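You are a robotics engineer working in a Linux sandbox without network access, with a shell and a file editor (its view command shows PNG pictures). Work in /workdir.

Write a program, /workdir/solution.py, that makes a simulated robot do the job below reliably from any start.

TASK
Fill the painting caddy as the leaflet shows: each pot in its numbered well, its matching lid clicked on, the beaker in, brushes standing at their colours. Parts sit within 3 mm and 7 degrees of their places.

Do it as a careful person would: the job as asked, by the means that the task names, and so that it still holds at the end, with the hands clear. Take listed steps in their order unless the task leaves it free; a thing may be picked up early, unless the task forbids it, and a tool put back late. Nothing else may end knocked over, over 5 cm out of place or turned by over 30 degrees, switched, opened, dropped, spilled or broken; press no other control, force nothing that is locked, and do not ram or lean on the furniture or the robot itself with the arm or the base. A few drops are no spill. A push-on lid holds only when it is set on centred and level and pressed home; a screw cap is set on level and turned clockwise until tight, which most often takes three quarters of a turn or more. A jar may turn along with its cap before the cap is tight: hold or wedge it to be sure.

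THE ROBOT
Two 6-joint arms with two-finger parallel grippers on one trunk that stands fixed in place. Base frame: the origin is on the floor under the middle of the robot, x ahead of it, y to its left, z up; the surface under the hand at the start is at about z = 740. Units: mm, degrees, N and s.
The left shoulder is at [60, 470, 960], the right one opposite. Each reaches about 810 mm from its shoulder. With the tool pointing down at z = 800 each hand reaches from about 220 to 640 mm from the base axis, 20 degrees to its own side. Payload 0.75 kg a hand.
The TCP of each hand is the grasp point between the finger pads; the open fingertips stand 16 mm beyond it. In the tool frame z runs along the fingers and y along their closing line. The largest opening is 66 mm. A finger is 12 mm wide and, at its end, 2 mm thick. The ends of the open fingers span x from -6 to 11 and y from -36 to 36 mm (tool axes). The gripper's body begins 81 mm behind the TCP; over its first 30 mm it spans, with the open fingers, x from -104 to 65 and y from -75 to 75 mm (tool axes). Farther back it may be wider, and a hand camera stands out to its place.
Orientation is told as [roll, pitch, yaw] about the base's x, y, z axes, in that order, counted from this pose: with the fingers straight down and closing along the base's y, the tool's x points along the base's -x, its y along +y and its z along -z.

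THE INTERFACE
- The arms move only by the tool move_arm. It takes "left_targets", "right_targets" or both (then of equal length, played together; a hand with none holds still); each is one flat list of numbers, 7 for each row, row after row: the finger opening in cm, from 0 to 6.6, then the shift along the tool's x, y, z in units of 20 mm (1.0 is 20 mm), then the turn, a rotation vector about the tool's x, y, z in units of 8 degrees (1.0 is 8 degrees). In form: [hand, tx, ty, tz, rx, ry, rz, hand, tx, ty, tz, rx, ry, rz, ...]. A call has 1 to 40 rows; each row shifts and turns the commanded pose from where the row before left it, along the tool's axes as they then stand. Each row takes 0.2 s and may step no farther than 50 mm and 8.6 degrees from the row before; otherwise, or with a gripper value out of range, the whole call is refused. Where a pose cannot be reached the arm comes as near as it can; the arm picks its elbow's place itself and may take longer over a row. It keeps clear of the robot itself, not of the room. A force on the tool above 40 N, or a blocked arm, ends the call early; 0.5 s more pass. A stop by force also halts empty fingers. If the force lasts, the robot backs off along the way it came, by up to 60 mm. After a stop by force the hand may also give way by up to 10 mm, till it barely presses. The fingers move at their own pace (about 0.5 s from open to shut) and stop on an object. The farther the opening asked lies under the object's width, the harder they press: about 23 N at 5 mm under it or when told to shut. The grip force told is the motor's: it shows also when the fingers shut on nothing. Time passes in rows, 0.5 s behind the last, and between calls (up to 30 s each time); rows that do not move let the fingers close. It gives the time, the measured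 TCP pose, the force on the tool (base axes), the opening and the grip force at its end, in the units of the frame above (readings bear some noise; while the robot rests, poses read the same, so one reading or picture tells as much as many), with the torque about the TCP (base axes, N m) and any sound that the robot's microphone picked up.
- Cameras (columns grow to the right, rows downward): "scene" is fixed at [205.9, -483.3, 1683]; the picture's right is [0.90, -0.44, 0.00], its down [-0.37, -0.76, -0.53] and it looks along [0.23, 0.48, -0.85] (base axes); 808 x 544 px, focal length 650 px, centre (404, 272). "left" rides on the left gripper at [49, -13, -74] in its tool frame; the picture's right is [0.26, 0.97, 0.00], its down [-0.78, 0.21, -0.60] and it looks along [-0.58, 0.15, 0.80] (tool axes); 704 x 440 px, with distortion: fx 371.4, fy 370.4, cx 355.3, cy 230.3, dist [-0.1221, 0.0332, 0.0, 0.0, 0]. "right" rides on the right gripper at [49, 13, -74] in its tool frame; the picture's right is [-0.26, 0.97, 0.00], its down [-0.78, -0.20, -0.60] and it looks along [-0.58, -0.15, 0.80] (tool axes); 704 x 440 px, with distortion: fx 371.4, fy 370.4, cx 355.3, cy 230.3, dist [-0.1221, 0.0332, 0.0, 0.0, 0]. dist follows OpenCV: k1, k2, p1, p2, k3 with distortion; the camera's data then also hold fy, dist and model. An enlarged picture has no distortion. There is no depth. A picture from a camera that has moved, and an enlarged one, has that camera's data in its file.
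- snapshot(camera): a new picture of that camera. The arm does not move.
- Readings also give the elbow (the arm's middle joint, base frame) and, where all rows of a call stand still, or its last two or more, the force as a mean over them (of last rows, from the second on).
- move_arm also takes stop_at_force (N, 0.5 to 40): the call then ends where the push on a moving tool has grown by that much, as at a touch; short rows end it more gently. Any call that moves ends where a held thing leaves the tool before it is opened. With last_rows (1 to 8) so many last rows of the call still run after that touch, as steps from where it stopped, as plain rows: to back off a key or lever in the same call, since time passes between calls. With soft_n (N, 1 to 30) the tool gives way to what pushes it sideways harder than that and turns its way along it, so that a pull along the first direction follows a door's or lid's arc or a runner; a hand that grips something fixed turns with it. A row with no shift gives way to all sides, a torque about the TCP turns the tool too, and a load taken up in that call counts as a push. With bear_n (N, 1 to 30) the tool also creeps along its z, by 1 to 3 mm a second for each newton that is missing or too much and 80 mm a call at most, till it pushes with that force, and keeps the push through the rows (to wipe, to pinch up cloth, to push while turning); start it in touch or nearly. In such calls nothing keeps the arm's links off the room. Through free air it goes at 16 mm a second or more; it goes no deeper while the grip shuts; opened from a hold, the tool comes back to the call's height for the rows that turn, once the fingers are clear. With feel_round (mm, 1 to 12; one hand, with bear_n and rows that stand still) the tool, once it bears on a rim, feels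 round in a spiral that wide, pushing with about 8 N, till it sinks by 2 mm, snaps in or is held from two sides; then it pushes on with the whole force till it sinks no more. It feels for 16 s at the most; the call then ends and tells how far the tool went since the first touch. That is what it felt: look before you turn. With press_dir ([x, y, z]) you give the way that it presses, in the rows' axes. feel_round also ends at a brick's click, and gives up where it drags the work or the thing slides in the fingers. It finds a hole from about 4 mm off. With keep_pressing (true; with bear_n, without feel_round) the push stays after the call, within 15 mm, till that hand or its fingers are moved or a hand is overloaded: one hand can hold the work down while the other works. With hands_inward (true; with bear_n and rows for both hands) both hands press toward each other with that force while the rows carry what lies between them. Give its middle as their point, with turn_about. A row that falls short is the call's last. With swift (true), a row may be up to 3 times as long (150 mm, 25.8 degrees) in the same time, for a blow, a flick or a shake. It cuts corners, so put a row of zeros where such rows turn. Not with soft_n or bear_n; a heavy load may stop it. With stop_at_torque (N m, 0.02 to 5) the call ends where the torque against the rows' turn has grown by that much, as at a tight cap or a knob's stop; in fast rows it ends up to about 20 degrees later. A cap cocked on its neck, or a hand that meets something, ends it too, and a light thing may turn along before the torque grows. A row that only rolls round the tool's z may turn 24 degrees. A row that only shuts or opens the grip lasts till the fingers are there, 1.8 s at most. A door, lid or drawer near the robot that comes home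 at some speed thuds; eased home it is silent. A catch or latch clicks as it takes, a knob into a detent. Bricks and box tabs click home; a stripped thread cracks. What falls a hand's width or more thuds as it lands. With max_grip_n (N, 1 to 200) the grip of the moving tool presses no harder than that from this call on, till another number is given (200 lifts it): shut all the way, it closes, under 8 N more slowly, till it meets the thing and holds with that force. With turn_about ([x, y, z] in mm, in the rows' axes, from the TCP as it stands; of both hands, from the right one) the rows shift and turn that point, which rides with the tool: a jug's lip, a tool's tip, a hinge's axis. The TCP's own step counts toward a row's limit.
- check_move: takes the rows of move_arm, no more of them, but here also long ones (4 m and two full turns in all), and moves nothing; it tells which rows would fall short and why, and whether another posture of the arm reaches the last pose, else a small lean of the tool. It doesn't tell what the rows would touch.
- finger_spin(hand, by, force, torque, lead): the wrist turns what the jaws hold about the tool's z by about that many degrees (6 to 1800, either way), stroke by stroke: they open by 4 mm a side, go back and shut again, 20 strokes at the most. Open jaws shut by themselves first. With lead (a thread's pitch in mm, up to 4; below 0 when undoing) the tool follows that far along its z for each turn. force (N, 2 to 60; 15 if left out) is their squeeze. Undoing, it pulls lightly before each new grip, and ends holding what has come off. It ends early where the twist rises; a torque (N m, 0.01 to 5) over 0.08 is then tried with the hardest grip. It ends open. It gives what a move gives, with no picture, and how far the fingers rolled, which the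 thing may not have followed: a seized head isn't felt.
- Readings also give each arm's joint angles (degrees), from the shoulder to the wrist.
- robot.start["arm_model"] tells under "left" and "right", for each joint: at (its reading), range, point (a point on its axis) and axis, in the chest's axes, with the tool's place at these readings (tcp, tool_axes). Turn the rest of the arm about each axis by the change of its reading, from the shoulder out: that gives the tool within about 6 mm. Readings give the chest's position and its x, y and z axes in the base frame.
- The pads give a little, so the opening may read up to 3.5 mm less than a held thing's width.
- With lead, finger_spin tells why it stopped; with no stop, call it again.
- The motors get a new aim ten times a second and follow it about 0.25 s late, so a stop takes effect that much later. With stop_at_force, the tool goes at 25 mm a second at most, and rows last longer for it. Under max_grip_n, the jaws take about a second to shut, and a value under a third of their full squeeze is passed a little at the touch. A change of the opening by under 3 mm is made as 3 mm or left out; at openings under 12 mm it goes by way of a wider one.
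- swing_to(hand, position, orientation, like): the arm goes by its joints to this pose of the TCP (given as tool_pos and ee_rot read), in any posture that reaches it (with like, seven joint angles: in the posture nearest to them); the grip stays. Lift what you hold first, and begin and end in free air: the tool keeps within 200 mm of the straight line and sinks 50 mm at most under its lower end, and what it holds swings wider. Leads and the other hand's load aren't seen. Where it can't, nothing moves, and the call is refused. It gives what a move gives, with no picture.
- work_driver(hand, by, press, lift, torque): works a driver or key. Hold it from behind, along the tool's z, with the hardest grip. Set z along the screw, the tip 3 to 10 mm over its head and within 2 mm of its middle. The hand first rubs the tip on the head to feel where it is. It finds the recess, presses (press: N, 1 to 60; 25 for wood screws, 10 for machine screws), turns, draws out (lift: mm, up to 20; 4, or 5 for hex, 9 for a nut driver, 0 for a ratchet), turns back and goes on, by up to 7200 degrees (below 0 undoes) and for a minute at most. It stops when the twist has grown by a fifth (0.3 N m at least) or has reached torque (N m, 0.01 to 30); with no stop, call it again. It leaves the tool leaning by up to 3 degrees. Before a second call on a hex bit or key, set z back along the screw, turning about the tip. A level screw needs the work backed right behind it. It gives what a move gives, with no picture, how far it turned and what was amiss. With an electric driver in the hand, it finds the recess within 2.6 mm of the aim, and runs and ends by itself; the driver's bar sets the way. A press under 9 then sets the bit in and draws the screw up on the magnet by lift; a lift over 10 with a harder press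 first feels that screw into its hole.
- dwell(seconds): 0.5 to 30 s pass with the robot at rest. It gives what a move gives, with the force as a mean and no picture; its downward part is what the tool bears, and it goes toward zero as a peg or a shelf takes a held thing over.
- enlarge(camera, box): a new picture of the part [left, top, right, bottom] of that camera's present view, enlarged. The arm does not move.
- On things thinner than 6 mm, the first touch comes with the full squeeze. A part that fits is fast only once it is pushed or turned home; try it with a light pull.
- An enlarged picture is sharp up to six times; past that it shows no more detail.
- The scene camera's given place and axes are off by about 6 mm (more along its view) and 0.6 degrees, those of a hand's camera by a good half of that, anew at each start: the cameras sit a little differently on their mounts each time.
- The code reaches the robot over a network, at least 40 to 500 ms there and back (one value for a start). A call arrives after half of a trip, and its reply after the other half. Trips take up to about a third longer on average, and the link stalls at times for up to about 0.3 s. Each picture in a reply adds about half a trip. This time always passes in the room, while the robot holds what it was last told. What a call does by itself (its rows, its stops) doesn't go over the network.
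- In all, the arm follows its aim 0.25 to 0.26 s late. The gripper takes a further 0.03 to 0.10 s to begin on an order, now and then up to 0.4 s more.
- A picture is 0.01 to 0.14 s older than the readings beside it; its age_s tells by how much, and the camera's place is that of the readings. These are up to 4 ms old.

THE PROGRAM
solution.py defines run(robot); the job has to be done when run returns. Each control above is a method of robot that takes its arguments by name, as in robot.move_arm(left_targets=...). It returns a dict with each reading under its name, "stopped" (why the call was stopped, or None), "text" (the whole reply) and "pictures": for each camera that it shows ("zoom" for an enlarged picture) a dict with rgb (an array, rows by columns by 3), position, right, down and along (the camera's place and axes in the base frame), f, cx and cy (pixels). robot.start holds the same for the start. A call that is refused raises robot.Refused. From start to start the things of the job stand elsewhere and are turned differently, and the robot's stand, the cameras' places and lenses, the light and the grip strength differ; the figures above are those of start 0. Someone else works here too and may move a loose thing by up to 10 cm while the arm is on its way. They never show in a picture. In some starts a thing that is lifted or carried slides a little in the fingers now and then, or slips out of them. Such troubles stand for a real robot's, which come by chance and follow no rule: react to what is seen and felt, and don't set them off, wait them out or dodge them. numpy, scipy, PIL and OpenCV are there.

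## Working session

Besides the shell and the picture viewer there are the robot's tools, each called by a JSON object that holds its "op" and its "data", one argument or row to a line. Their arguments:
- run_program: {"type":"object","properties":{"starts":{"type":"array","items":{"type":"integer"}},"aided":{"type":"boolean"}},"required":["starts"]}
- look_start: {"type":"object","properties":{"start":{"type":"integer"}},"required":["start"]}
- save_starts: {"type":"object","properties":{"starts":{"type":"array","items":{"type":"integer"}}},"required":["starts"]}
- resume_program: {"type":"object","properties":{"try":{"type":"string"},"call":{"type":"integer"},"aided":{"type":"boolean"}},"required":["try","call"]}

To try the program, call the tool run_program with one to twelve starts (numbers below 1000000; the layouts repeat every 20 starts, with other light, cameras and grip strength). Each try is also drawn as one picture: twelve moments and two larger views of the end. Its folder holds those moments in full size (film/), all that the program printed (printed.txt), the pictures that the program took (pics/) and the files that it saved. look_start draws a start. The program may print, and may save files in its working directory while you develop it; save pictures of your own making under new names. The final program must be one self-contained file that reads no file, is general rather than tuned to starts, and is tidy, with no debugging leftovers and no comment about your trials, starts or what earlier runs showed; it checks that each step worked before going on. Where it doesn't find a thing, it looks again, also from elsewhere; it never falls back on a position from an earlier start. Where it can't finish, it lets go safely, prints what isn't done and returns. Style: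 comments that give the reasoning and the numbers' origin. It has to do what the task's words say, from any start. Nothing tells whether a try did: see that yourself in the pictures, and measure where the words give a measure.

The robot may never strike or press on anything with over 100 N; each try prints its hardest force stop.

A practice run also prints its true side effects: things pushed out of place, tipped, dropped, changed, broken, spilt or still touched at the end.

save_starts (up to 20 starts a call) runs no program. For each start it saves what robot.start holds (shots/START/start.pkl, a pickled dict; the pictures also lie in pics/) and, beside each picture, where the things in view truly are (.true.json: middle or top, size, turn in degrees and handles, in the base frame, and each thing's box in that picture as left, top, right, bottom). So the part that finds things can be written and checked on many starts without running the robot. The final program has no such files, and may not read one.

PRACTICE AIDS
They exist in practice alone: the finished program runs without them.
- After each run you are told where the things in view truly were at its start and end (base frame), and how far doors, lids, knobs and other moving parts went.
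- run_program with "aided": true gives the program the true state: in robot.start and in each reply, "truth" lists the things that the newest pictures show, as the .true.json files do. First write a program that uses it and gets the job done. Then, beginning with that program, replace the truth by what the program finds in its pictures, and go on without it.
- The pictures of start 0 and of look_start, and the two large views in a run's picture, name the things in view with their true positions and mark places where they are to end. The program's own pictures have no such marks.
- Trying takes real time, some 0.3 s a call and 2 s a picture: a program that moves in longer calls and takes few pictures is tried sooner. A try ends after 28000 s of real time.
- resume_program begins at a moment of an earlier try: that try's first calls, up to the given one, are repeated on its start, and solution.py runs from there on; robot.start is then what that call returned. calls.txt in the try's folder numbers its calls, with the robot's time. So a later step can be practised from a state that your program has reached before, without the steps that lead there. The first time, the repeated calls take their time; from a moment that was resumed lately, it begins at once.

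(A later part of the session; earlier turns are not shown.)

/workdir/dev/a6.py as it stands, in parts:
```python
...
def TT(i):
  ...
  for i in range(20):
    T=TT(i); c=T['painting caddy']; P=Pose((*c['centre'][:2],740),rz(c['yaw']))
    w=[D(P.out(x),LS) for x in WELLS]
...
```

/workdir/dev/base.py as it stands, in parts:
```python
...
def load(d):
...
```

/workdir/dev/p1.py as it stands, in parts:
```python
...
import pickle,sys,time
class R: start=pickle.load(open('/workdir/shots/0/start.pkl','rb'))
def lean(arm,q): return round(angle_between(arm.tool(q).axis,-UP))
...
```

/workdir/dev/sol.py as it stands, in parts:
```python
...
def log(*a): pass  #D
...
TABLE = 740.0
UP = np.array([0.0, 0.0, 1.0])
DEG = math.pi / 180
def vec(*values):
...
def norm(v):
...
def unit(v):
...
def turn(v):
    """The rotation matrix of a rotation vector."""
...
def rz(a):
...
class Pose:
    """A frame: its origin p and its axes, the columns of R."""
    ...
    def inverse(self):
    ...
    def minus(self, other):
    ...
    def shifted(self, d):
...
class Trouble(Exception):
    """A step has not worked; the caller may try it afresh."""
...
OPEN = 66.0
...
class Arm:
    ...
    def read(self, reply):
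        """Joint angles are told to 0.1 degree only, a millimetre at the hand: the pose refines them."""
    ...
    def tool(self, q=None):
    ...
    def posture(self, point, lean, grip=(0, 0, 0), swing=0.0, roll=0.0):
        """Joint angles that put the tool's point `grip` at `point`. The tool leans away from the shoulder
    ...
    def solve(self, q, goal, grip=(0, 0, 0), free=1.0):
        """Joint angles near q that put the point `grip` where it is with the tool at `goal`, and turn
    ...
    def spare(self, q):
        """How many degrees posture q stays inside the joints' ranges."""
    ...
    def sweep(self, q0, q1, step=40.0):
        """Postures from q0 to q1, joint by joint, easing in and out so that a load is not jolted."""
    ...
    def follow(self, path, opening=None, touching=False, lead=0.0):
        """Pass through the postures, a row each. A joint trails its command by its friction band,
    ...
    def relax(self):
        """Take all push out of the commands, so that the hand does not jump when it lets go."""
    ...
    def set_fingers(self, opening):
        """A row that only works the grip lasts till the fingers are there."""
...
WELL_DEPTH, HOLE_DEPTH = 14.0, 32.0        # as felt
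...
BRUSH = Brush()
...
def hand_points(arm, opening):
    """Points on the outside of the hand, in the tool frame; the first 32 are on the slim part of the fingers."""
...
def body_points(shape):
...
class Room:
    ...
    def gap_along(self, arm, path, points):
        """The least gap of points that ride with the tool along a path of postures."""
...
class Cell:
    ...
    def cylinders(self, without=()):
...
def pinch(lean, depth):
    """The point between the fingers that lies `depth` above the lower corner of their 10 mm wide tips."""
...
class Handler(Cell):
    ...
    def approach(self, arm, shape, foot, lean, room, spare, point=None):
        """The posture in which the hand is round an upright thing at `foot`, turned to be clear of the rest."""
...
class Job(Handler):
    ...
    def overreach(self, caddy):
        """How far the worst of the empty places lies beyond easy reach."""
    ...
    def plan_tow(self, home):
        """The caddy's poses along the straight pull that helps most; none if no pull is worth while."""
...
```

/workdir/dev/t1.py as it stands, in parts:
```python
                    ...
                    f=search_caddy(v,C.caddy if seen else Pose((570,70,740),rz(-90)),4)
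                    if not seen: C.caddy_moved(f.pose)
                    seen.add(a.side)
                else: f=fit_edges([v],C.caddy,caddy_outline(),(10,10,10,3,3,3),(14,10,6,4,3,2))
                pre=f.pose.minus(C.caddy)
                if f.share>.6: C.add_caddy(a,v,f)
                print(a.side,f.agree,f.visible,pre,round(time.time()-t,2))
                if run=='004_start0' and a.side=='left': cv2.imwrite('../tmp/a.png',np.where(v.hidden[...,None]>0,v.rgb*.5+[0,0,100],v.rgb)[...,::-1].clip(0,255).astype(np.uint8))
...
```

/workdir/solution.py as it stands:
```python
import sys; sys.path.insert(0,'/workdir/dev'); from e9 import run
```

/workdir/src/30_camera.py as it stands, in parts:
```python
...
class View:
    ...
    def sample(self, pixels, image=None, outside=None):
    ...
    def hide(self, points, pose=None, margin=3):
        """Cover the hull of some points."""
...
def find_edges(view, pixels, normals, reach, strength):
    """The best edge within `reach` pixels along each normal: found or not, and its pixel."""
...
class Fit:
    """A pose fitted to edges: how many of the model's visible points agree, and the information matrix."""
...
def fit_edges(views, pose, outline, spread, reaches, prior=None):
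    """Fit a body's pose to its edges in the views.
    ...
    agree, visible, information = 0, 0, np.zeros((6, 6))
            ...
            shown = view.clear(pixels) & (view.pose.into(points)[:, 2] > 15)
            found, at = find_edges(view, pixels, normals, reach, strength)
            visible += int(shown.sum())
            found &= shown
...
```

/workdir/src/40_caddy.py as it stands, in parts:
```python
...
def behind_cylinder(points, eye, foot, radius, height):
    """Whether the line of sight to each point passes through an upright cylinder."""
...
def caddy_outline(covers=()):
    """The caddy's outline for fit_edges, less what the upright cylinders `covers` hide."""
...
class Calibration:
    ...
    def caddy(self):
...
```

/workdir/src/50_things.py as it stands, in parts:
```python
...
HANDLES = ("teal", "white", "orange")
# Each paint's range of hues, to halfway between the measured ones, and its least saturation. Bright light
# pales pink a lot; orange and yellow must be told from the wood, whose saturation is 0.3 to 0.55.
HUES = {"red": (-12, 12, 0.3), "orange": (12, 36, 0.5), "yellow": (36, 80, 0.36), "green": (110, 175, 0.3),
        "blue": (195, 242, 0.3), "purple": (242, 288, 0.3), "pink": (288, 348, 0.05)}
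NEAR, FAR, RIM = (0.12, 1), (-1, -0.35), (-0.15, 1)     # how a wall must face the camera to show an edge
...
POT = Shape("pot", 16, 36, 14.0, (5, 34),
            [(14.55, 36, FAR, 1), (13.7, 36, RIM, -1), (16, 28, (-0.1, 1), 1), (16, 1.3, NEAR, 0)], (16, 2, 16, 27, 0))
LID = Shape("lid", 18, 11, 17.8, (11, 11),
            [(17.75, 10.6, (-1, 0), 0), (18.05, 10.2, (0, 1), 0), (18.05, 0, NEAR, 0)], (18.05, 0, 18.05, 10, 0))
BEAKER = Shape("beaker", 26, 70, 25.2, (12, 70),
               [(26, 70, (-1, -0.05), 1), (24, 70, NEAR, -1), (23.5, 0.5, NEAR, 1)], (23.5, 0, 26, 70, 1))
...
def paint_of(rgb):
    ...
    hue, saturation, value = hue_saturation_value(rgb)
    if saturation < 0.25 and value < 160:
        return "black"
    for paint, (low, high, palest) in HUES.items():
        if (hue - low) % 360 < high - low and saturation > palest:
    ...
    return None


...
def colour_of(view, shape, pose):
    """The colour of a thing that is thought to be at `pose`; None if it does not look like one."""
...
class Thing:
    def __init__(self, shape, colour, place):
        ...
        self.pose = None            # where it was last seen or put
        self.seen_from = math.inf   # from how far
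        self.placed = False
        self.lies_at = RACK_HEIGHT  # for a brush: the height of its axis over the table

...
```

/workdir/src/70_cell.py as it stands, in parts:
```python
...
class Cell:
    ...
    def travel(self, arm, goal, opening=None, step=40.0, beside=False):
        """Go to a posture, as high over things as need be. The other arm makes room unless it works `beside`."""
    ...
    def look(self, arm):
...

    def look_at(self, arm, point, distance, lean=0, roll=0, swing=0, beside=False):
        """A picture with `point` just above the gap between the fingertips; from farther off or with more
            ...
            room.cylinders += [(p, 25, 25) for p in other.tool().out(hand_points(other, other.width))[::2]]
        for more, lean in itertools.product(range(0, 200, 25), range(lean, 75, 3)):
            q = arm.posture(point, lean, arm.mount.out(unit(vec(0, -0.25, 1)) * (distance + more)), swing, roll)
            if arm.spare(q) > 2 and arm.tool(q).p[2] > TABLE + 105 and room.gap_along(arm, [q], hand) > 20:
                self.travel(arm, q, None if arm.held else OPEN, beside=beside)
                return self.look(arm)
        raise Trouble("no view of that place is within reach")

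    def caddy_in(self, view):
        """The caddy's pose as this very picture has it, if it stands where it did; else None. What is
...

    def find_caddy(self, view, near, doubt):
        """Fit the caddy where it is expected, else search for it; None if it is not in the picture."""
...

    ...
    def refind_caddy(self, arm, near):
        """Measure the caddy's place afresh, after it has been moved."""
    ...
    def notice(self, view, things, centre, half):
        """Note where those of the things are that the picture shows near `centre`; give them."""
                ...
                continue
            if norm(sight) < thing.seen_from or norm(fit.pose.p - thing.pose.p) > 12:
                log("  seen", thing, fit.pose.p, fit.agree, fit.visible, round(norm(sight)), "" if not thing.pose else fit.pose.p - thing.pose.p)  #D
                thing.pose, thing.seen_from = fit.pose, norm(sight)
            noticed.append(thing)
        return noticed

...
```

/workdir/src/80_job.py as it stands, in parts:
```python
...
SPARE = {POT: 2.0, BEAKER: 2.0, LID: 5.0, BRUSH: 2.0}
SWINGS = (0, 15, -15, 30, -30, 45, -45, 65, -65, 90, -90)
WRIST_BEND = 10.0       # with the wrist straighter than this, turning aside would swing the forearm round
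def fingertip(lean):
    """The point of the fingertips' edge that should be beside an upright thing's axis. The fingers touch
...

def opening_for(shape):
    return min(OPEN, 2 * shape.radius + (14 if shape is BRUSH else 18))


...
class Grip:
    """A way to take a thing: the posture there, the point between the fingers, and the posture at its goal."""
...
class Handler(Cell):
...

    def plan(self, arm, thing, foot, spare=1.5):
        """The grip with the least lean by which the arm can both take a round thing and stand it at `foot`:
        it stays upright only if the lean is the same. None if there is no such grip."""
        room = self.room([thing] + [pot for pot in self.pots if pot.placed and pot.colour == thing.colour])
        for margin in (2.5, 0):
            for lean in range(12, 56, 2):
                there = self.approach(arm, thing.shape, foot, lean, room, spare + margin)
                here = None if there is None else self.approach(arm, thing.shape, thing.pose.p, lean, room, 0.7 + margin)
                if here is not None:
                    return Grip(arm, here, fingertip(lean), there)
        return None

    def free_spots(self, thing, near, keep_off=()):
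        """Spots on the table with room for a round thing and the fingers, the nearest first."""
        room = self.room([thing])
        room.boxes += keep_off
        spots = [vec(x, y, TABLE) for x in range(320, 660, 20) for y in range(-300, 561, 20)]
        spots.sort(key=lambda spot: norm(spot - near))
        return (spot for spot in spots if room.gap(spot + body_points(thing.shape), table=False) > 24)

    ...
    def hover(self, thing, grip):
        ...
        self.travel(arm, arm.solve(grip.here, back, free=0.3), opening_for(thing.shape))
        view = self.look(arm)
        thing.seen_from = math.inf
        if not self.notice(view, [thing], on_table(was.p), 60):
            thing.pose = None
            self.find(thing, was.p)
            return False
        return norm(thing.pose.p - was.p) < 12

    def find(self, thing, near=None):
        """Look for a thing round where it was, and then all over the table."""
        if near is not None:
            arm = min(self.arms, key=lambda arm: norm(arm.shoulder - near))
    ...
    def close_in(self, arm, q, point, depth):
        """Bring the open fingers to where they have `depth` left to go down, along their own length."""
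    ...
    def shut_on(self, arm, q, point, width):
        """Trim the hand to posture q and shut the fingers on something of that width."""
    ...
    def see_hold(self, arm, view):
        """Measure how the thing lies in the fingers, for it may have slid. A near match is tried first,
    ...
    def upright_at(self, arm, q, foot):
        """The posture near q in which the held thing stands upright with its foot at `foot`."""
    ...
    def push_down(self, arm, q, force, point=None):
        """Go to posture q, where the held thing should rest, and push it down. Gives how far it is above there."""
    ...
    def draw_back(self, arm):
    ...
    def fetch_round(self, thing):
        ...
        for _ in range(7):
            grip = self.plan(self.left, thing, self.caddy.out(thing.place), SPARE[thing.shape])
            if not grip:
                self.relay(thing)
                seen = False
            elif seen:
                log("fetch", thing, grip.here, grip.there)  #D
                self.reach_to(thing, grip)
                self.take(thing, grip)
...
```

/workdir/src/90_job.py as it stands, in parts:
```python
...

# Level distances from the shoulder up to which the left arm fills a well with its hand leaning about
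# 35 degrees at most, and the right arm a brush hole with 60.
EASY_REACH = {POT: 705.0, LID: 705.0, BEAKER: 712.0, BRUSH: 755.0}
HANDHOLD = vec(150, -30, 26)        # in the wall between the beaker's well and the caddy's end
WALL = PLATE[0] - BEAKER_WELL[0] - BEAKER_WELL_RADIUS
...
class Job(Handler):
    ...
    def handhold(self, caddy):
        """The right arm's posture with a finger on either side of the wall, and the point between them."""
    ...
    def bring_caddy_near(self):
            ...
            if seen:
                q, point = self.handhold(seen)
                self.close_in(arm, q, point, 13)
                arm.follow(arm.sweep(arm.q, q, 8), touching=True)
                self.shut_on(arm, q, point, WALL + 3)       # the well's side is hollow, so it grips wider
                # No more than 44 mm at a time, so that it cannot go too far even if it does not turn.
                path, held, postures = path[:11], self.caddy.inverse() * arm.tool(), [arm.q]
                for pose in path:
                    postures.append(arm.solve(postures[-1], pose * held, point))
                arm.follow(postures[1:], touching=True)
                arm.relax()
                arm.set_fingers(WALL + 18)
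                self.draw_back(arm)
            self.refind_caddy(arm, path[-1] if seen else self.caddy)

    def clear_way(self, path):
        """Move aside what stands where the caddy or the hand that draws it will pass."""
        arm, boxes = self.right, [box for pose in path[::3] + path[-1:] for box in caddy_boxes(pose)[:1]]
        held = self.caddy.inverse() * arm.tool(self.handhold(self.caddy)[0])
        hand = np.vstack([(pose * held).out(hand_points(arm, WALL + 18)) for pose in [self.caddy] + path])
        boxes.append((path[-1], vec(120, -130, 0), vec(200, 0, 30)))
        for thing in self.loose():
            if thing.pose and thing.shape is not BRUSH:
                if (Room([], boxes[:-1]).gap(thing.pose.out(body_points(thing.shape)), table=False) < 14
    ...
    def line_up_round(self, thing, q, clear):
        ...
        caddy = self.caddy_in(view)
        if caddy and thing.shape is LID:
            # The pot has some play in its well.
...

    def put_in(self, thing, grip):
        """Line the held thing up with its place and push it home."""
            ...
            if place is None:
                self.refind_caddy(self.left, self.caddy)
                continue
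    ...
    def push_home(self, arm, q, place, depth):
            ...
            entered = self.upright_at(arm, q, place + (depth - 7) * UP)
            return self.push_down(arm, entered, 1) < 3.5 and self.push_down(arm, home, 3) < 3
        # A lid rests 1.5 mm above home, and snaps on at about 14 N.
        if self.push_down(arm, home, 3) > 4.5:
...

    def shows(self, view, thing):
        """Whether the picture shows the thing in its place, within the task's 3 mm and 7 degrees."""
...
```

```bash
cd /workdir/dev; cat > p2.py <<'E'
from a6 import *
import pickle,sys,time
class R: start=pickle.load(open('/workdir/shots/0/start.pkl','rb'))
for i in (0,2,3,6,7,10,13,19):
    T=TT(i); c=T['painting caddy']; J=Job(R); J.caddy=J.caddy_home=Pose((*c['centre'][:2],740),rz(c['yaw']))
    if J.overreach(J.caddy)>7: J.caddy=J.plan_tow(J.caddy)[-1]
    for t in J.things[:17]: t.placed=True
    out=[]
    for b in J.brushes:
        room=J.room(); place=J.caddy.out(b.place); end=place+(HOLE_DEPTH+10)*UP
        q=J.approach(J.right,BRUSH,place+44*UP,60,room,2,pinch(-30,7.5)); cov=J.cylinders()
        room.cylinders+=[(p,25,25) for p in J.right.tool(q).out(hand_points(J.right,12))[::2]]+[(end,7,160)]
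        A=J.left; hand=hand_points(A,OPEN)
        for rolls in((0,),(0,60,-60),(0,60,-60,120,-120)):
            S=[]
            for lean,roll,swing,d in itertools.product(range(10,70,10),rolls,(-60,-40,-20,0,20,40),(200,250,300)):
                q=A.posture(end,lean,A.mount.out(unit(vec(0,-.25,1))*d),swing,roll)
                if A.spare(q)<2 or A.tool(q).p[2]<TABLE+105: continue
                eye=A.eye(q).p; u=unit(eye-end)
                if u[2]<0.4 or any(behind_cylinder(np.array([end,end-10*UP]),eye,f,r+7,h+3).any() for f,r,h in cov) or room.gap_along(A,[q],hand)<20: continue
                S.append(((lean,roll,swing,d),(np.eye(3)-np.outer(u,u))*(250/d)**2,u))
            def sd(a,b): return np.linalg.eigvalsh(np.linalg.inv(a[1]+b[1]+1e-3*np.eye(3))[:2,:2]).max()**.5
            if len(S)<2: out.append('none'); continue
            a,b_=min(itertools.combinations(S,2),key=lambda p:sd(*p))
            out.append('%.1f'%sd(a,b_)+(str(a[0])+str(b_[0])).replace(' ','')*(len(rolls)<5))
        b.placed=True
        print(i,b.colour,round(norm((end-A.shoulder)[:2])),*out); out=[]
E
python3 p2.py
```

```text
0 teal 711 1.5(30,0,20,300)(40,0,-40,200) 1.1(30,60,-40,250)(40,0,20,300) 1.1
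0 white 730 2.2(30,0,20,300)(40,0,-20,250) 2.0(20,60,0,300)(30,0,20,300) 1.8
0 orange 749 2.2(30,0,20,300)(40,0,-20,250) 1.6(50,-60,-40,250)(50,-60,20,300) 1.5
2 teal 700 1.5(30,0,20,300)(40,0,-40,200) 1.2(30,60,-40,250)(40,60,40,300) 1.1
2 white 713 2.1(30,0,0,300)(40,0,-40,200) 2.1(40,0,-40,200)(50,-60,-20,250) 1.6
2 orange 727 1.2(30,0,-40,250)(40,0,40,300) 1.2(30,0,-40,250)(40,0,40,300) 1.2
3 teal 734 1.5(30,0,20,300)(40,0,-40,200) 1.2(40,0,20,300)(40,60,-40,200) 1.1
3 white 751 2.2(30,0,20,300)(40,0,-20,250) 2.0(20,60,0,300)(30,0,20,300) 1.8
3 orange 770 2.2(30,0,20,300)(40,0,-20,250) 1.6(50,-60,-40,250)(50,-60,20,300) 1.5
6 teal 733 1.5(30,0,20,300)(40,0,-40,200) 1.2(40,60,-40,200)(40,60,40,300) 1.1
6 white 747 2.1(30,0,0,300)(40,0,-40,200) 2.1(30,0,0,300)(40,0,-40,200) 1.8
6 orange 762 2.2(30,0,20,300)(40,0,-20,250) 1.6(50,-60,-40,250)(50,-60,20,300) 1.4
7 teal 742 1.5(30,0,20,300)(40,0,-40,200) 1.1(40,60,-40,250)(50,-60,20,300) 1.0
7 white 764 2.2(30,0,20,300)(40,0,-20,250) 2.2(30,0,20,300)(40,0,-20,250) 1.8
7 orange 786 2.2(30,0,20,300)(40,0,-20,250) 2.2(30,0,20,300)(40,0,-20,250) 1.9
10 teal 733 1.5(30,0,20,300)(40,0,-40,200) 1.2(40,0,20,300)(40,60,-40,200) 1.1
10 white 747 2.1(30,0,0,300)(40,0,-40,200) 2.1(30,0,0,300)(40,0,-40,200) 1.8
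10 orange 762 2.2(30,0,20,300)(40,0,-20,250) 1.6(50,-60,-40,250)(50,-60,20,300) 1.4
13 teal 740 1.5(30,0,20,300)(40,0,-40,200) 1.1(40,60,-40,250)(50,-60,20,300) 1.0
13 white 760 2.2(30,0,20,300)(40,0,-20,250) 2.0(30,0,20,300)(30,60,0,250) 1.8
13 orange 781 2.2(30,0,20,300)(40,0,-20,250) 2.1(30,0,20,300)(50,-60,-40,250) 1.9
19 teal 738 1.5(30,0,20,300)(40,0,-40,200) 1.2(40,0,20,300)(40,60,-40,250) 1.1
19 white 756 2.2(30,0,20,300)(40,0,-20,250) 2.1(30,0,20,300)(50,-60,-40,250) 1.8
19 orange 775 2.2(30,0,20,300)(40,0,-20,250) 1.6(50,-60,-40,250)(50,-60,20,300) 1.5
```

```bash
cd /workdir; cat > dev/ed.py <<'E'
def sub(f,a,b):
    f='/workdir/src/'+f; s=open(f).read(); assert s.count(a)==1,(f,a,s.count(a)); open(f,'w').write(s.replace(a,b))
def swap(f,start,end,b):
    """replace from `start` up to (not including) `end`"""
    f='/workdir/src/'+f; s=open(f).read(); assert s.count(start)==1,(f,start,s.count(start)); i=s.index(start); j=s.index(end,i+1) if end else len(s); open(f,'w').write(s[:i]+b+s[j:])
E
cd dev; python3 - <<'E'
from ed import *
# overexposure
sub('30_camera.py','''            found, at = find_edges(view, pixels, normals, reach, strength)
''','''            # Where both sides are burnt out to white, no edge can show.
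            shown &= np.min([view.sample(pixels + s * normals).min(1) for s in (-2.5, 0, 2.5)], 0) < 232
            found, at = find_edges(view, pixels, normals, reach, strength)
''')
sub('50_things.py','''    if saturation < 0.25 and value < 160:
        return "black"
''','''    if saturation < 0.25:
        return "black" if value < 170 else "pink" if value > 225 else None      # only pink burns out to white
''')
sub('50_things.py','''# Each paint's range of hues, to halfway between the measured ones, and its least saturation. Bright light
# pales pink a lot; orange and yellow must be told from the wood, whose saturation is 0.3 to 0.55.
''','''# Each paint's range of hues, to halfway between the measured ones, and its least saturation: orange and
# yellow must be told from the wood, whose saturation is 0.3 to 0.55.
''')
sub('50_things.py','(288, 348, 0.05)','(288, 348, 0.2)')
sub('50_things.py','''        self.seen_from = math.inf   # from how far
''','''        self.seen_from = math.inf   # from how far
        self.match = 0.0            # and how well its outline fitted
''')
sub('70_cell.py','''            if norm(sight) < thing.seen_from or norm(fit.pose.p - thing.pose.p) > 12:
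''','''            same = thing.pose and norm(fit.pose.p - thing.pose.p) < 12
            if not thing.pose or (norm(sight) < thing.seen_from if same else fit.share > thing.match - 0.03):
''')
sub('70_cell.py','''                thing.pose, thing.seen_from = fit.pose, norm(sight)
            noticed.append(thing)
''','''                thing.pose, thing.seen_from, thing.match = fit.pose, norm(sight), fit.share
            noticed.append(thing)
        for lid, pot in itertools.product(self.lids, self.pots):
            # From straight above and in a glare, a pot can pass for a lid.
            if lid.pose and pot.pose and not pot.placed and norm(lid.pose.p - pot.pose.p) < 26:
                lid.pose = None
''')
# planning
swap('80_job.py','    def plan(self, arm, thing, foot','    def free_spots','''    def plan(self, arm, thing, foot, spare=1.5):
        """The best grip by which the arm can both take a round thing and stand it at `foot`, or None. The
        thing stays upright only if the hand leans alike at both. More lean bends the elbow and so steadies
        the hand, but brings its body near the table; at a reach of 700 mm this balance gives 40 degrees."""
        room = self.room([thing] + [pot for pot in self.pots if pot.placed and pot.colour == thing.colour])
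        best = (math.inf, None)
        for lean in range(12, 56, 2):
            if (lean / 30) ** 2 + 1.5 > best[0]:
                break
            there = self.approach(arm, thing.shape, foot, lean, room, spare)
            here = None if there is None else self.approach(arm, thing.shape, thing.pose.p, lean, room, 0.7)
            if here is not None:
                cost = (lean / 30) ** 2 + max(shakiness(there), 0.7 * shakiness(here))
                if cost < best[0]:
                    best = (cost, Grip(arm, here, fingertip(lean), there))
        return best[1]

''')
sub('80_job.py','''def opening_for(shape):''','''def shakiness(q):
    """The arm's aim wavers by about half a millimetre. This is the factor by which the elbow, straight at
    11.3 degrees, answers to that; with the other joints stuck in their friction it reaches the hand."""
    return 1 / math.sin((q[2] - 11.3) / 2 * DEG)


def opening_for(shape):''')
swap('80_job.py','''        view = self.look(arm)
        thing.seen_from = math.inf
        if not self.notice(view, [thing]''','    def find(self','''        view = self.look(arm)
        fit = max((thing.shape.fit([view], was, (4, 4, 1, 0.2, 0.2, 0.01), off) for off in (2.5, 5)), key=lambda f: f.agree)
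        log("  hover", fit.agree, fit.visible, fit.pose.p - was.p, colour_of(view, thing.shape, fit.pose))  #D
        if fit.share > 0.65 and colour_of(view, thing.shape, fit.pose) in (thing.colour, None):
            thing.pose, thing.seen_from = fit.pose, norm(view.pose.p - was.p)
            return True
        thing.pose = None
        self.find(thing, was.p)
        return False

''')
sub('80_job.py','''            grip = self.plan(self.left, thing, self.caddy.out(thing.place), SPARE[thing.shape])
            if not grip:
''','''            left, right = (norm((thing.pose.p - arm.shoulder)[:2]) for arm in self.arms)
            far = left > max(right, EASY_REACH[thing.shape])
            grip = None if far else self.plan(self.left, thing, self.caddy.out(thing.place), SPARE[thing.shape])
            if not grip:
''')
a='''# Level distances from the shoulder up to which the left arm fills a well with its hand leaning about
# 35 degrees at most, and the right arm a brush hole with 60.
EASY_REACH = {POT: 705.0, LID: 705.0, BEAKER: 712.0, BRUSH: 755.0}
'''
sub('90_job.py',a,'')
sub('80_job.py','SWINGS = (',a.replace('35','40')+'SWINGS = (')
# caddy moved by someone else
sub('90_job.py','''            if seen:
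                q, point = self.handhold(seen)
''','''            if not seen:
                self.caddy_has_moved(arm)
                continue
            if True:
                q, point = self.handhold(seen)
''')
swap('90_job.py','            if True:','    def clear_way','''            q, point = self.handhold(seen)
            self.close_in(arm, q, point, 13)
            arm.follow(arm.sweep(arm.q, q, 8), touching=True)
            self.shut_on(arm, q, point, WALL + 3)       # the well's side is hollow, so it grips wider
            # No more than 44 mm at a time, so that it cannot go too far even if it does not turn.
            path, held, postures = path[:11], self.caddy.inverse() * arm.tool(), [arm.q]
            for pose in path:
                postures.append(arm.solve(postures[-1], pose * held, point))
            arm.follow(postures[1:], touching=True)
            arm.relax()
            arm.set_fingers(WALL + 18)
            self.draw_back(arm)
            self.refind_caddy(arm, path[-1])

    def caddy_has_moved(self, arm):
        """Find the caddy again. Where someone else has put it is its place from now on."""
        was = self.caddy
        self.refind_caddy(arm, was)
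        if norm(self.caddy.p - was.p) > 12:
            self.caddy_home = self.caddy

''')
swap('90_job.py','''        if caddy and thing.shape is LID:''','    def put_in','''        if thing.shape is LID:
            # The pot has some play in its well.
            pot = self.pots[self.lids.index(thing)]
            expected = Pose((caddy or self.caddy).out(pot.place))
            fit = POT.fit([view], expected, (1.5, 1.5, 0.4, 0.3, 0.3, 0.01), 1.5 if caddy else 2.5,
                          self.cylinders([pot]), WELL_DEPTH + 1)
            log("  pot", fit.agree, fit.visible, fit.pose.p - expected.p)  #D
            if fit.share > 0.55 and fit.agree > 15:
                return fit.pose.out(thing.place - pot.place)
        return caddy.out(thing.place) if caddy else None

    def line_up_brush(self, brush, q, clear):
        """Bring the held brush over its hole; give where its foot belongs by the right arm's readings. The
        right camera sees neither its end nor the hole, so the left one measures both, from two sides."""
        arm, place = self.right, self.caddy.out(brush.place)
        self.travel(arm, self.upright_at(arm, q, place + (clear + 58) * UP), step=32)      # over the beaker's rim
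        self.see_hold(arm, self.look(arm))
        arm.follow(arm.sweep(arm.q, self.upright_at(arm, q, place + (clear + 12) * UP), 12))
        views = [self.watch(place + (clear + 10) * UP, swings) for swings in ((-40, -30, -20, -10), (20, 10, 0))]
        if not all(views):
            return None
        expected, covers = arm.tool() * arm.hold, self.cylinders()
        fit = Fit(expected, 0, 0, None)
        # The readings may be 10 mm off here, and a fit finds a thin thing only from 3 mm.
        for shifts in (itertools.product((-9, -4.5, 0, 4.5, 9), (-9, -4.5, 0, 4.5, 9), (0,)), np.outer((-6, -3, 0, 3, 6), UP)):
            fit = max((BRUSH.fit(views, fit.pose.shifted(vec(*shift)), (4, 4, 4, 1, 1, 0.01), 2.5, covers) for shift in shifts),
                      key=lambda f: f.agree)
        log("  brush", fit.agree, fit.visible, fit.pose.minus(expected))  #D
        if fit.share < 0.6:
            raise Trouble(f"the {brush} is not to be seen over its hole")
        return place - (fit.pose.p - expected.p)

    def watch(self, end, swings):
        """A picture of the held brush's end by the left camera, as steep as can be and with nothing before
        it; its pose is corrected by the caddy in it. None if the caddy is not where it was."""
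        arm, room, covers = self.left, self.room(), self.cylinders()
        other = self.right.tool().out(hand_points(self.right, self.right.width))
        room.cylinders += [(p, 25, 25) for p in other[::2]] + [(end, BRUSH.radius, BRUSH.height)]
        ways = []
        for swing, lean, distance in itertools.product(swings, range(20, 61, 10), (200, 250, 300)):
            q = arm.posture(end, lean, arm.mount.out(unit(vec(0, -0.25, 1)) * distance), swing)
            if arm.spare(q) > 2 and room.gap_along(arm, [q], hand_points(arm, OPEN)) > 20:
                hidden = any(behind_cylinder(np.array([end, end - 10 * UP]), arm.eye(q).p, foot, radius + 7, height + 3).any()
                             for foot, radius, height in covers)
                ways.append((100 * hidden + lean - abs(swing) + distance / 20, q))
        if not ways:
            raise Trouble("no view of the brush's end is within reach")
        self.travel(arm, min(ways, key=lambda way: way[0])[1], OPEN, beside=True)
        view = self.look(arm)
        view.hide(other[:48], margin=5)
        view.hide(other[48:], margin=5)
        caddy = self.caddy_in(view)
        if caddy:
            view.pose = self.caddy * caddy.inverse() * view.pose
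            return view
        return None

''')
sub('90_job.py','self.refind_caddy(self.left, self.caddy)','self.caddy_has_moved(self.left)')
sub('90_job.py','''            return self.push_down(arm, entered, 1) < 3.5 and self.push_down(arm, home, 3) < 3
''','''            if self.push_down(arm, entered, 1) > 3.5 or self.push_down(arm, home, 3) > 3:
                return False
            # It would have gone down just as well if the caddy had been taken from under it.
            return arm.held.shape is BRUSH or self.caddy_is_there(arm)
''')
sub('90_job.py','''    def shows(self, view, thing):''','''    def caddy_is_there(self, arm):
        view = self.look(arm)
        view.hide((arm.tool() * arm.hold).out(body_points(arm.held.shape)), margin=6)
        fit = self.match_caddy(view)
        return fit.visible < 25 or fit.share > 0.5

    def shows(self, view, thing):''')
swap('70_cell.py','    def caddy_in(self','    def find_caddy','''    def match_caddy(self, view):
        fit = fit_edges([view], self.caddy, caddy_outline(self.cylinders()), (2, 2, 1, 0.3, 0.3, 0.4), (10, 7, 5, 3, 2))
        log("  caddy_in", fit.agree, fit.visible, fit.pose.minus(self.caddy))  #D
        return fit

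    def caddy_in(self, view):
        """The caddy's pose as this very picture has it, if it stands where it did; else None. What is
        measured against it is free of the arm's errors."""
        fit = self.match_caddy(view)
        return fit.pose if fit.agree > 25 and fit.share > 0.7 else None

''')
swap('70_cell.py','    def look_at(self','        for more, lean in','''    def look_at(self, arm, point, distance, lean=0, roll=0, swing=0):
        """A picture with `point` just above the gap between the fingertips; from farther off or with more
        lean if need be."""
        room, hand = self.room(), hand_points(arm, OPEN)
        if arm.held:
            hand = np.vstack([hand, arm.hold.out(body_points(arm.held.shape))])
''')
sub('70_cell.py','''                self.travel(arm, q, None if arm.held else OPEN, beside=beside)
                return self.look(arm)
''','''                self.travel(arm, q, None if arm.held else OPEN)
                view = self.look(arm)
                if arm.held:
                    view.hide((arm.tool() * arm.hold).out(body_points(arm.held.shape)), margin=10)
                return view
''')
E
python3 build.py; python3 p1.py
```

```text
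0 24 30 30 32 12 14 22 22 r14/20 r40/24 30 - - - - - 34 r0/60(0,9) r0/60(0,4) r5/60(0,0) 1s
1 24 28 30 42 14 20 26 30 r18/22 r38/28 36 - - - - - 44 r15/60(0,9) r0/60(0,5) r35/60(0,1) 1s
2 28 26 38 34 16 14 20 20 r12/26 r44/24 34 - - - - - 40 60(0,0) 60(0,-4) 60(0,-8) 1s
3 tow 48 [-26.  -4.  -8.] 35->-2 26 28 32 38 14 18 24 34 r18/26 r40/24 38 - - - - - 38 60(0,10) 65(0,-3) 60(0,0) 1s
4 20 30 28 34 14 18 22 32 r18/24 r38/24 36 - - - - - 38 r5/60(0,2) r5/60(0,-2) r5/60(0,-5) 1s
5 22 26 28 32 18 14 20 24 46(77,14) r40/24 24 - - - - - 32 r5/60(0,-1) r5/60(0,-5) r20/60(0,-9) 1s
6 tow 16 [-9.  1. -3.] 8->0 28 40 38 40 22 20 24 26 r22/32 r40/34 32 - - - - - 46 r15/60(0,7) r15/60(0,1) r20/60(0,-2) 1s
7 tow 12 [-6.  2. -2.] 7->-1 20 24 30 44 12 20 22 32 r18/20 r30/24 r18/34 - - - - - 44 60(0,-11) 60(0,-13) 60(0,-16) 1s
8 28 32 28 36 14 14 22 28 r18/26 r36/24 38 - - - - - 36 r5/60(0,8) r5/60(0,3) r5/60(0,0) 1s
9 28 32 36 40 20 22 20 24 r16/32 r40/36 30 - - - - - 28 60(0,0) 60(0,-5) 60(0,-9) 1s
10 [yellow lid>r18] tow 60 [-26.  22. -10.] 35->0 32 36 38 40 20 20 26 32 30 r44/34 32 - - - - - 46 70(-81,-19) 60(0,4) r5/60(0,0) 1s
11 tow 60 [-31. -14. -10.] 49->0 20 26 32 42 12 20 24 28 18 r46/24 32 - - - - - 44 60(0,10) 60(0,6) 60(0,3) 1s
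12 28 26 32 32 14 20 20 26 r18/24 r40/24 34 - - - - - 34 60(0,0) 60(0,-3) 60(0,-7) 1s
13 [pink pot>l12] [black pot>l16] tow 44 [-14.  27.  -7.] 31->-2 24 28 32 38 14 20 24 32 r16/22 r30/24 34 - - - - - 42 70(-38,-33) 70(0,-32) 75(0,-43) 1s
14 30 34 36 40 18 20 26 24 r20/30 r44/36 32 - - - - - 36 65(78,18) 65(0,-5) 70(0,-17) 1s
15 16 20 26 32 16 16 20 26 22 r40/20 24 - - - - - 36 r5/60(0,7) 75(-49,-26) r0/60(0,0) 1s
16 28 30 36 42 14 20 20 26 r18/26 r38/24 36 - - - - - 44 r5/60(0,0) r5/60(0,-3) r5/60(0,-7) 1s
17 22 26 32 38 16 18 20 30 r18/22 r40/24 34 - - - - - 42 r5/60(0,6) 70(0,-13) r5/60(0,0) 1s
18 20 28 30 40 12 14 20 24 r20/18 r46/24 30 - - - - - 40 70(89,37) 70(0,-16) 70(0,-19) 1s
19 tow 72 [-39.  -4. -13.] 47->-1 28 30 32 38 16 18 24 28 r18/26 r34/24 32 - - - - - 40 60(0,8) 60(0,3) 60(0,0) 1s
```

```bash
cd /workdir; echo "import sys; sys.path.insert(0,'/workdir/dev'); from e8 import run" > solution.py; cat > dev/sm.sh <<'E'
#!/bin/bash
for d in /workdir/runs/$1_*; do echo "--- $(basename $d) $(grep -c DUMP $d/log.txt) dumps"; grep -E "TROUBLE|STOP [^N]|DONE|missing \['|Trouble:|Error|NOT" $d/log.txt | cut -c1-${3:-150} | head -${2:-10}; done
E
chmod +x dev/sm.sh
```

```text
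(no output)
```

{"op": "run_program", "data": {
  "starts": [2000,2001,2002,2003,2004,2005]
}}

```text
start 2000: the program ran to its end; ended at 1121 s after 776 calls; force stops 0; side effects: none; picture: runs/016_start2000/film.png
truly, at the start (base frame, mm): painting caddy middle [569.0, 119.0, 764.0], turned -90.0 degrees; yellow paint pot middle [617.0, 434.0, 758.0], turned -98.0 degrees; orange paint pot middle [412.0, 464.0, 758.0], turned -72.0 degrees; red paint pot middle [606.0, 523.0, 758.0], turned -56.0 degrees; pink paint pot middle [392.0, 295.0, 758.0], turned -135.0 degrees; purple paint pot middle [503.0, 530.0, 758.0], turned -95.0 degrees; blue paint pot middle [529.0, 384.0, 758.0], turned -33.0 degrees; green paint pot middle [448.0, 395.0, 758.0], turned -84.0 degrees; black paint pot middle [558.0, 326.0, 758.0], turned -92.0 degrees; rinse beaker middle [701.0, 379.0, 775.0], turned -99.0 degrees; teal class brush middle [624.0, -332.0, 756.0], turned -96.0 degrees; white class brush middle [620.0, -376.0, 756.0], turned -96.0 degrees; orange class brush middle [629.0, -287.0, 756.0], turned -96.0 degrees; yellow pot lid middle [525.0, -202.0, 745.0], turned -80.0 degrees; orange pot lid middle [655.0, -87.0, 745.0], turned -73.0 degrees; red pot lid middle [432.0, -4.0, 745.0], turned -113.0 degrees
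truly, at the end (base frame, mm): painting caddy middle [569.0, 119.0, 764.0], turned -90.0 degrees; yellow paint pot middle [611.0, 246.0, 774.0], turned -117.0 degrees; orange paint pot middle [611.0, 191.0, 774.0], turned -114.0 degrees; red paint pot middle [611.0, 135.0, 774.0], turned -108.0 degrees; pink paint pot middle [611.0, 78.0, 774.0], turned -158.0 degrees; purple paint pot middle [543.0, 246.0, 774.0], turned -128.0 degrees; blue paint pot middle [543.0, 191.0, 774.0], turned -24.0 degrees; green paint pot middle [543.0, 134.0, 774.0], turned -109.0 degrees; black paint pot middle [543.0, 79.0, 774.0], turned -114.0 degrees; rinse beaker middle [539.0, 2.0, 791.0], turned -136.0 degrees; teal class brush middle [620.0, 32.0, 836.0], turned -33.0 degrees; white class brush middle [620.0, 3.0, 836.0], turned -66.0 degrees; orange class brush middle [620.0, -28.0, 836.0], turned -37.0 degrees; yellow pot lid middle [611.0, 246.0, 790.0], turned -18.0 degrees; orange pot lid middle [611.0, 191.0, 790.0], turned -18.0 degrees; red pot lid middle [611.0, 135.0, 790.0], turned -107.0 degrees

start 2001: the program ran to its end; ended at 1138 s after 804 calls; force stops 0; side effects: none; picture: runs/016_start2001/film.png
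truly, at the start (base frame, mm): painting caddy middle [587.0, 88.0, 764.0], turned -86.0 degrees; yellow paint pot middle [554.0, 396.0, 758.0], turned -89.0 degrees; orange paint pot middle [365.0, 422.0, 758.0], turned -115.0 degrees; red paint pot middle [458.0, 456.0, 758.0], turned -52.0 degrees; pink paint pot middle [381.0, 273.0, 758.0], turned -144.0 degrees; purple paint pot middle [599.0, 535.0, 758.0], turned -114.0 degrees; blue paint pot middle [588.0, 468.0, 758.0], turned -71.0 degrees; green paint pot middle [460.0, 366.0, 758.0], turned -136.0 degrees; black paint pot middle [508.0, 296.0, 758.0], turned -63.0 degrees; rinse beaker middle [618.0, 315.0, 775.0], turned -103.0 degrees; teal class brush middle [655.0, -314.0, 756.0], turned -120.0 degrees; white class brush middle [633.0, -352.0, 756.0], turned -120.0 degrees; orange class brush middle [678.0, -275.0, 756.0], turned -120.0 degrees; yellow pot lid middle [527.0, -227.0, 745.0], turned -91.0 degrees; orange pot lid middle [666.0, -120.0, 745.0], turned -81.0 degrees; red pot lid middle [443.0, -59.0, 745.0], turned -115.0 degrees
truly, at the end (base frame, mm): painting caddy middle [583.0, 89.0, 764.0], turned -88.0 degrees; yellow paint pot middle [620.0, 219.0, 774.0], turned -91.0 degrees; orange paint pot middle [622.0, 163.0, 774.0], turned -147.0 degrees; red paint pot middle [625.0, 107.0, 774.0], turned -53.0 degrees; pink paint pot middle [627.0, 51.0, 774.0], turned -165.0 degrees; purple paint pot middle [551.0, 216.0, 774.0], turned -147.0 degrees; blue paint pot middle [554.0, 160.0, 774.0], turned -110.0 degrees; green paint pot middle [556.0, 104.0, 774.0], turned -153.0 degrees; black paint pot middle [559.0, 48.0, 774.0], turned -84.0 degrees; rinse beaker middle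 [558.0, -28.0, 791.0], turned -132.0 degrees; teal class brush middle [639.0, 6.0, 836.0], turned -34.0 degrees; white class brush middle [640.0, -24.0, 836.0], turned -67.0 degrees; orange class brush middle [641.0, -54.0, 836.0], turned -40.0 degrees; yellow pot lid middle [620.0, 219.0, 790.0], turned -35.0 degrees; orange pot lid middle [622.0, 163.0, 790.0], turned -56.0 degrees; red pot lid middle [625.0, 107.0, 790.0], turned -109.0 degrees

start 2002: the program ran to its end; ended at 1040 s after 634 calls; force stops 0; side effects: none; picture: runs/016_start2002/film.png
truly, at the start (base frame, mm): painting caddy middle [563.0, 107.0, 764.0], turned -107.0 degrees; yellow paint pot middle [565.0, 381.0, 758.0], turned -93.0 degrees; orange paint pot middle [371.0, 372.0, 758.0], turned -109.0 degrees; red paint pot middle [641.0, 438.0, 758.0], turned -64.0 degrees; pink paint pot middle [372.0, 303.0, 758.0], turned -161.0 degrees; purple paint pot middle [500.0, 570.0, 758.0], turned -91.0 degrees; blue paint pot middle [484.0, 448.0, 758.0], turned -48.0 degrees; green paint pot middle [464.0, 387.0, 758.0], turned -90.0 degrees; black paint pot middle [524.0, 325.0, 758.0], turned -87.0 degrees; rinse beaker middle [735.0, 268.0, 775.0], turned -92.0 degrees; teal class brush middle [489.0, -322.0, 756.0], turned -101.0 degrees; white class brush middle [481.0, -365.0, 756.0], turned -101.0 degrees; orange class brush middle [498.0, -277.0, 756.0], turned -101.0 degrees; yellow pot lid middle [526.0, -185.0, 745.0], turned -71.0 degrees; orange pot lid middle [679.0, -106.0, 745.0], turned -79.0 degrees; red pot lid middle [403.0, 18.0, 745.0], turned -89.0 degrees
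truly, at the end (base frame, mm): painting caddy middle [563.0, 108.0, 764.0], turned -107.0 degrees; yellow paint pot middle [641.0, 217.0, 774.0], turned -105.0 degrees; orange paint pot middle [624.0, 164.0, 774.0], turned -106.0 degrees; red paint pot middle [607.0, 110.0, 774.0], turned -82.0 degrees; pink paint pot middle [591.0, 57.0, 774.0], turned 160.0 degrees; purple paint pot middle [576.0, 237.0, 774.0], turned -127.0 degrees; blue paint pot middle [560.0, 184.0, 774.0], turned -59.0 degrees; green paint pot middle [543.0, 130.0, 774.0], turned -98.0 degrees; rinse beaker middle [500.0, 5.0, 791.0], turned -121.0 degrees; teal class brush middle [588.0, 10.0, 836.0], turned -37.0 degrees; white class brush middle [579.0, -18.0, 836.0], turned -63.0 degrees; orange class brush middle [570.0, -47.0, 836.0], turned -36.0 degrees; yellow pot lid middle [641.0, 217.0, 790.0], turned -7.0 degrees; orange pot lid middle [624.0, 164.0, 790.0], turned -49.0 degrees; red pot lid middle [607.0, 110.0, 790.0], turned -101.0 degrees; pink pot lid middle [591.0, 57.0, 790.0], turned -73.0 degrees

start 2003: the program ran to its end; ended at 583 s after 332 calls; force stops 0; side effects: none; picture: runs/016_start2003/film.png
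truly, at the start (base frame, mm): painting caddy middle [615.0, 108.0, 764.0], turned -85.0 degrees; yellow paint pot middle [407.0, 297.0, 758.0], turned -109.0 degrees; orange paint pot middle [400.0, 462.0, 758.0], turned -108.0 degrees; red paint pot middle [630.0, 518.0, 758.0], turned -79.0 degrees; pink paint pot middle [340.0, 280.0, 758.0], turned -156.0 degrees; purple paint pot middle [487.0, 511.0, 758.0], turned -103.0 degrees; blue paint pot middle [570.0, 439.0, 758.0], turned -41.0 degrees; green paint pot middle [431.0, 367.0, 758.0], turned -127.0 degrees; black paint pot middle [566.0, 359.0, 758.0], turned -80.0 degrees; rinse beaker middle [649.0, 346.0, 775.0], turned -94.0 degrees; teal class brush middle [508.0, -324.0, 756.0], turned -67.0 degrees; white class brush middle [525.0, -365.0, 756.0], turned -67.0 degrees; orange class brush middle [491.0, -283.0, 756.0], turned -67.0 degrees; yellow pot lid middle [517.0, -203.0, 745.0], turned -96.0 degrees; orange pot lid middle [663.0, -106.0, 745.0], turned -98.0 degrees; red pot lid middle [420.0, -87.0, 745.0], turned -100.0 degrees
truly, at the end (base frame, mm): painting caddy middle [595.0, 103.0, 764.0], turned -93.0 degrees; yellow paint pot middle [407.0, 297.0, 758.0], turned -109.0 degrees; orange paint pot middle [644.0, 229.0, 774.0], turned -129.0 degrees; red paint pot middle [630.0, 518.0, 758.0], turned -79.0 degrees; pink paint pot middle [340.0, 280.0, 758.0], turned -156.0 degrees; purple paint pot middle [487.0, 511.0, 758.0], turned -103.0 degrees; blue paint pot middle [570.0, 439.0, 758.0], turned -41.0 degrees; green paint pot middle [431.0, 367.0, 758.0], turned -127.0 degrees; black paint pot middle [566.0, 359.0, 758.0], turned -80.0 degrees; rinse beaker middle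 [649.0, 346.0, 775.0], turned -94.0 degrees; teal class brush middle [508.0, -324.0, 756.0], turned -67.0 degrees; white class brush middle [525.0, -365.0, 756.0], turned -67.0 degrees; orange class brush middle [491.0, -283.0, 756.0], turned -67.0 degrees; yellow pot lid middle [517.0, -203.0, 745.0], turned -96.0 degrees; orange pot lid middle [663.0, -106.0, 745.0], turned -98.0 degrees; red pot lid middle [420.0, -87.0, 745.0], turned -100.0 degrees

start 2004: the program ran to its end; ended at 1012 s after 682 calls; force stops 0; side effects: none; picture: runs/016_start2004/film.png
truly, at the start (base frame, mm): painting caddy middle [570.0, 86.0, 764.0], turned -96.0 degrees; yellow paint pot middle [572.0, 396.0, 758.0], turned -100.0 degrees; orange paint pot middle [410.0, 386.0, 758.0], turned -128.0 degrees; red paint pot middle [412.0, 455.0, 758.0], turned -28.0 degrees; pink paint pot middle [395.0, 271.0, 758.0], turned -107.0 degrees; purple paint pot middle [402.0, 522.0, 758.0], turned -120.0 degrees; blue paint pot middle [471.0, 456.0, 758.0], turned -54.0 degrees; green paint pot middle [484.0, 336.0, 758.0], turned -142.0 degrees; black paint pot middle [557.0, 311.0, 758.0], turned -81.0 degrees; rinse beaker middle [666.0, 397.0, 775.0], turned -67.0 degrees; teal class brush middle [575.0, -321.0, 756.0], turned -72.0 degrees; white class brush middle [589.0, -363.0, 756.0], turned -72.0 degrees; orange class brush middle [561.0, -278.0, 756.0], turned -72.0 degrees; yellow pot lid middle [515.0, -183.0, 745.0], turned -97.0 degrees; orange pot lid middle [650.0, -124.0, 745.0], turned -98.0 degrees; red pot lid middle [344.0, -28.0, 745.0], turned -77.0 degrees
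truly, at the end (base frame, mm): painting caddy middle [570.0, 86.0, 764.0], turned -96.0 degrees; yellow paint pot middle [626.0, 209.0, 774.0], turned -105.0 degrees; orange paint pot middle [621.0, 153.0, 774.0], turned -160.0 degrees; red paint pot middle [614.0, 97.0, 774.0], turned -75.0 degrees; pink paint pot middle [607.0, 41.0, 774.0], turned -130.0 degrees; purple paint pot middle [559.0, 216.0, 774.0], turned -156.0 degrees; blue paint pot middle [553.0, 160.0, 774.0], turned -54.0 degrees; green paint pot middle [547.0, 104.0, 774.0], turned -176.0 degrees; black paint pot middle [540.0, 48.0, 774.0], turned -121.0 degrees; rinse beaker middle [528.0, -26.0, 791.0], turned -107.0 degrees; teal class brush middle [612.0, -6.0, 836.0], turned -35.0 degrees; white class brush middle [609.0, -35.0, 836.0], turned -40.0 degrees; orange class brush middle [606.0, -66.0, 836.0], turned -12.0 degrees; yellow pot lid middle [626.0, 209.0, 790.0], turned -46.0 degrees; orange pot lid middle [621.0, 153.0, 790.0], turned -81.0 degrees; red pot lid middle [614.0, 97.0, 790.0], turned -80.0 degrees

start 2005: the program ran to its end; ended at 1135 s after 800 calls; force stops 0; side effects: none; picture: runs/016_start2005/film.png
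truly, at the start (base frame, mm): painting caddy middle [549.0, 92.0, 764.0], turned -99.0 degrees; yellow paint pot middle [571.0, 385.0, 758.0], turned -62.0 degrees; orange paint pot middle [441.0, 460.0, 758.0], turned -107.0 degrees; red paint pot middle [556.0, 539.0, 758.0], turned -59.0 degrees; pink paint pot middle [373.0, 282.0, 758.0], turned -142.0 degrees; purple paint pot middle [360.0, 435.0, 758.0], turned -106.0 degrees; blue paint pot middle [579.0, 467.0, 758.0], turned -83.0 degrees; green paint pot middle [442.0, 349.0, 758.0], turned -145.0 degrees; black paint pot middle [544.0, 301.0, 758.0], turned -81.0 degrees; rinse beaker middle [620.0, 308.0, 775.0], turned -80.0 degrees; teal class brush middle [637.0, -318.0, 756.0], turned -117.0 degrees; white class brush middle [617.0, -357.0, 756.0], turned -117.0 degrees; orange class brush middle [658.0, -278.0, 756.0], turned -117.0 degrees; yellow pot lid middle [397.0, -170.0, 745.0], turned -94.0 degrees; orange pot lid middle [666.0, -116.0, 745.0], turned -81.0 degrees; red pot lid middle [367.0, -26.0, 745.0], turned -96.0 degrees
truly, at the end (base frame, mm): painting caddy middle [549.0, 92.0, 764.0], turned -99.0 degrees; orange paint pot middle [601.0, 157.0, 774.0], turned -167.0 degrees; red paint pot middle [593.0, 101.0, 774.0], turned -116.0 degrees; pink paint pot middle [583.0, 46.0, 774.0], turned -180.0 degrees; blue paint pot middle [535.0, 167.0, 774.0], turned -131.0 degrees; green paint pot middle [525.0, 112.0, 774.0], turned 180.0 degrees; black paint pot middle [517.0, 57.0, 774.0], turned -120.0 degrees; rinse beaker middle [501.0, -18.0, 791.0], turned -113.0 degrees; teal class brush middle [586.0, -1.0, 836.0], turned -64.0 degrees; white class brush middle [582.0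, -31.0, 836.0], turned -66.0 degrees; orange class brush middle [577.0, -60.0, 836.0], turned -7.0 degrees; yellow pot lid middle [610.0, 212.0, 790.0], turned -52.0 degrees; orange pot lid middle [601.0, 157.0, 790.0], turned -64.0 degrees; red pot lid middle [593.0, 101.0, 790.0], turned -88.0 degrees; pink pot lid middle [583.0, 46.0, 790.0], turned -65.0 degrees; blue pot lid middle [535.0, 167.0, 790.0], turned -105.0 degrees
```

```bash
cd /workdir; dev/sm.sh $(ls runs | tail -1 | cut -c1-3)
```

```text
--- 016_start2000 21 dumps
[178] TROUBLE the pink pot does not go in
[776] DONE cpu 28.728999622
--- 016_start2001 21 dumps
[54] TROUBLE the fingers do not get to their place
[413] TROUBLE the pink lid is no longer before the fingers
[804] DONE cpu 31.50750912
--- 016_start2002 21 dumps
[597] TROUBLE the orange brush does not stay where it is seen
[634] DONE cpu 33.041127111
--- 016_start2003 2 dumps
[136] TROUBLE the orange pot is not to be seen
[185] TROUBLE the orange pot is not to be seen
[234] TROUBLE the orange pot is not to be seen
[283] TROUBLE the orange pot is not to be seen
[332] TROUBLE the orange pot is not to be seen
sol.Trouble: the orange pot is not to be seen
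--- 016_start2004 21 dumps
[52] TROUBLE the yellow pot is no longer before the fingers
[682] DONE cpu 28.599097211
--- 016_start2005 21 dumps
[670] TROUBLE the white brush is not to be seen over its hole
[701] TROUBLE the white brush is not to be seen over its hole
[800] DONE cpu 36.214592206
```

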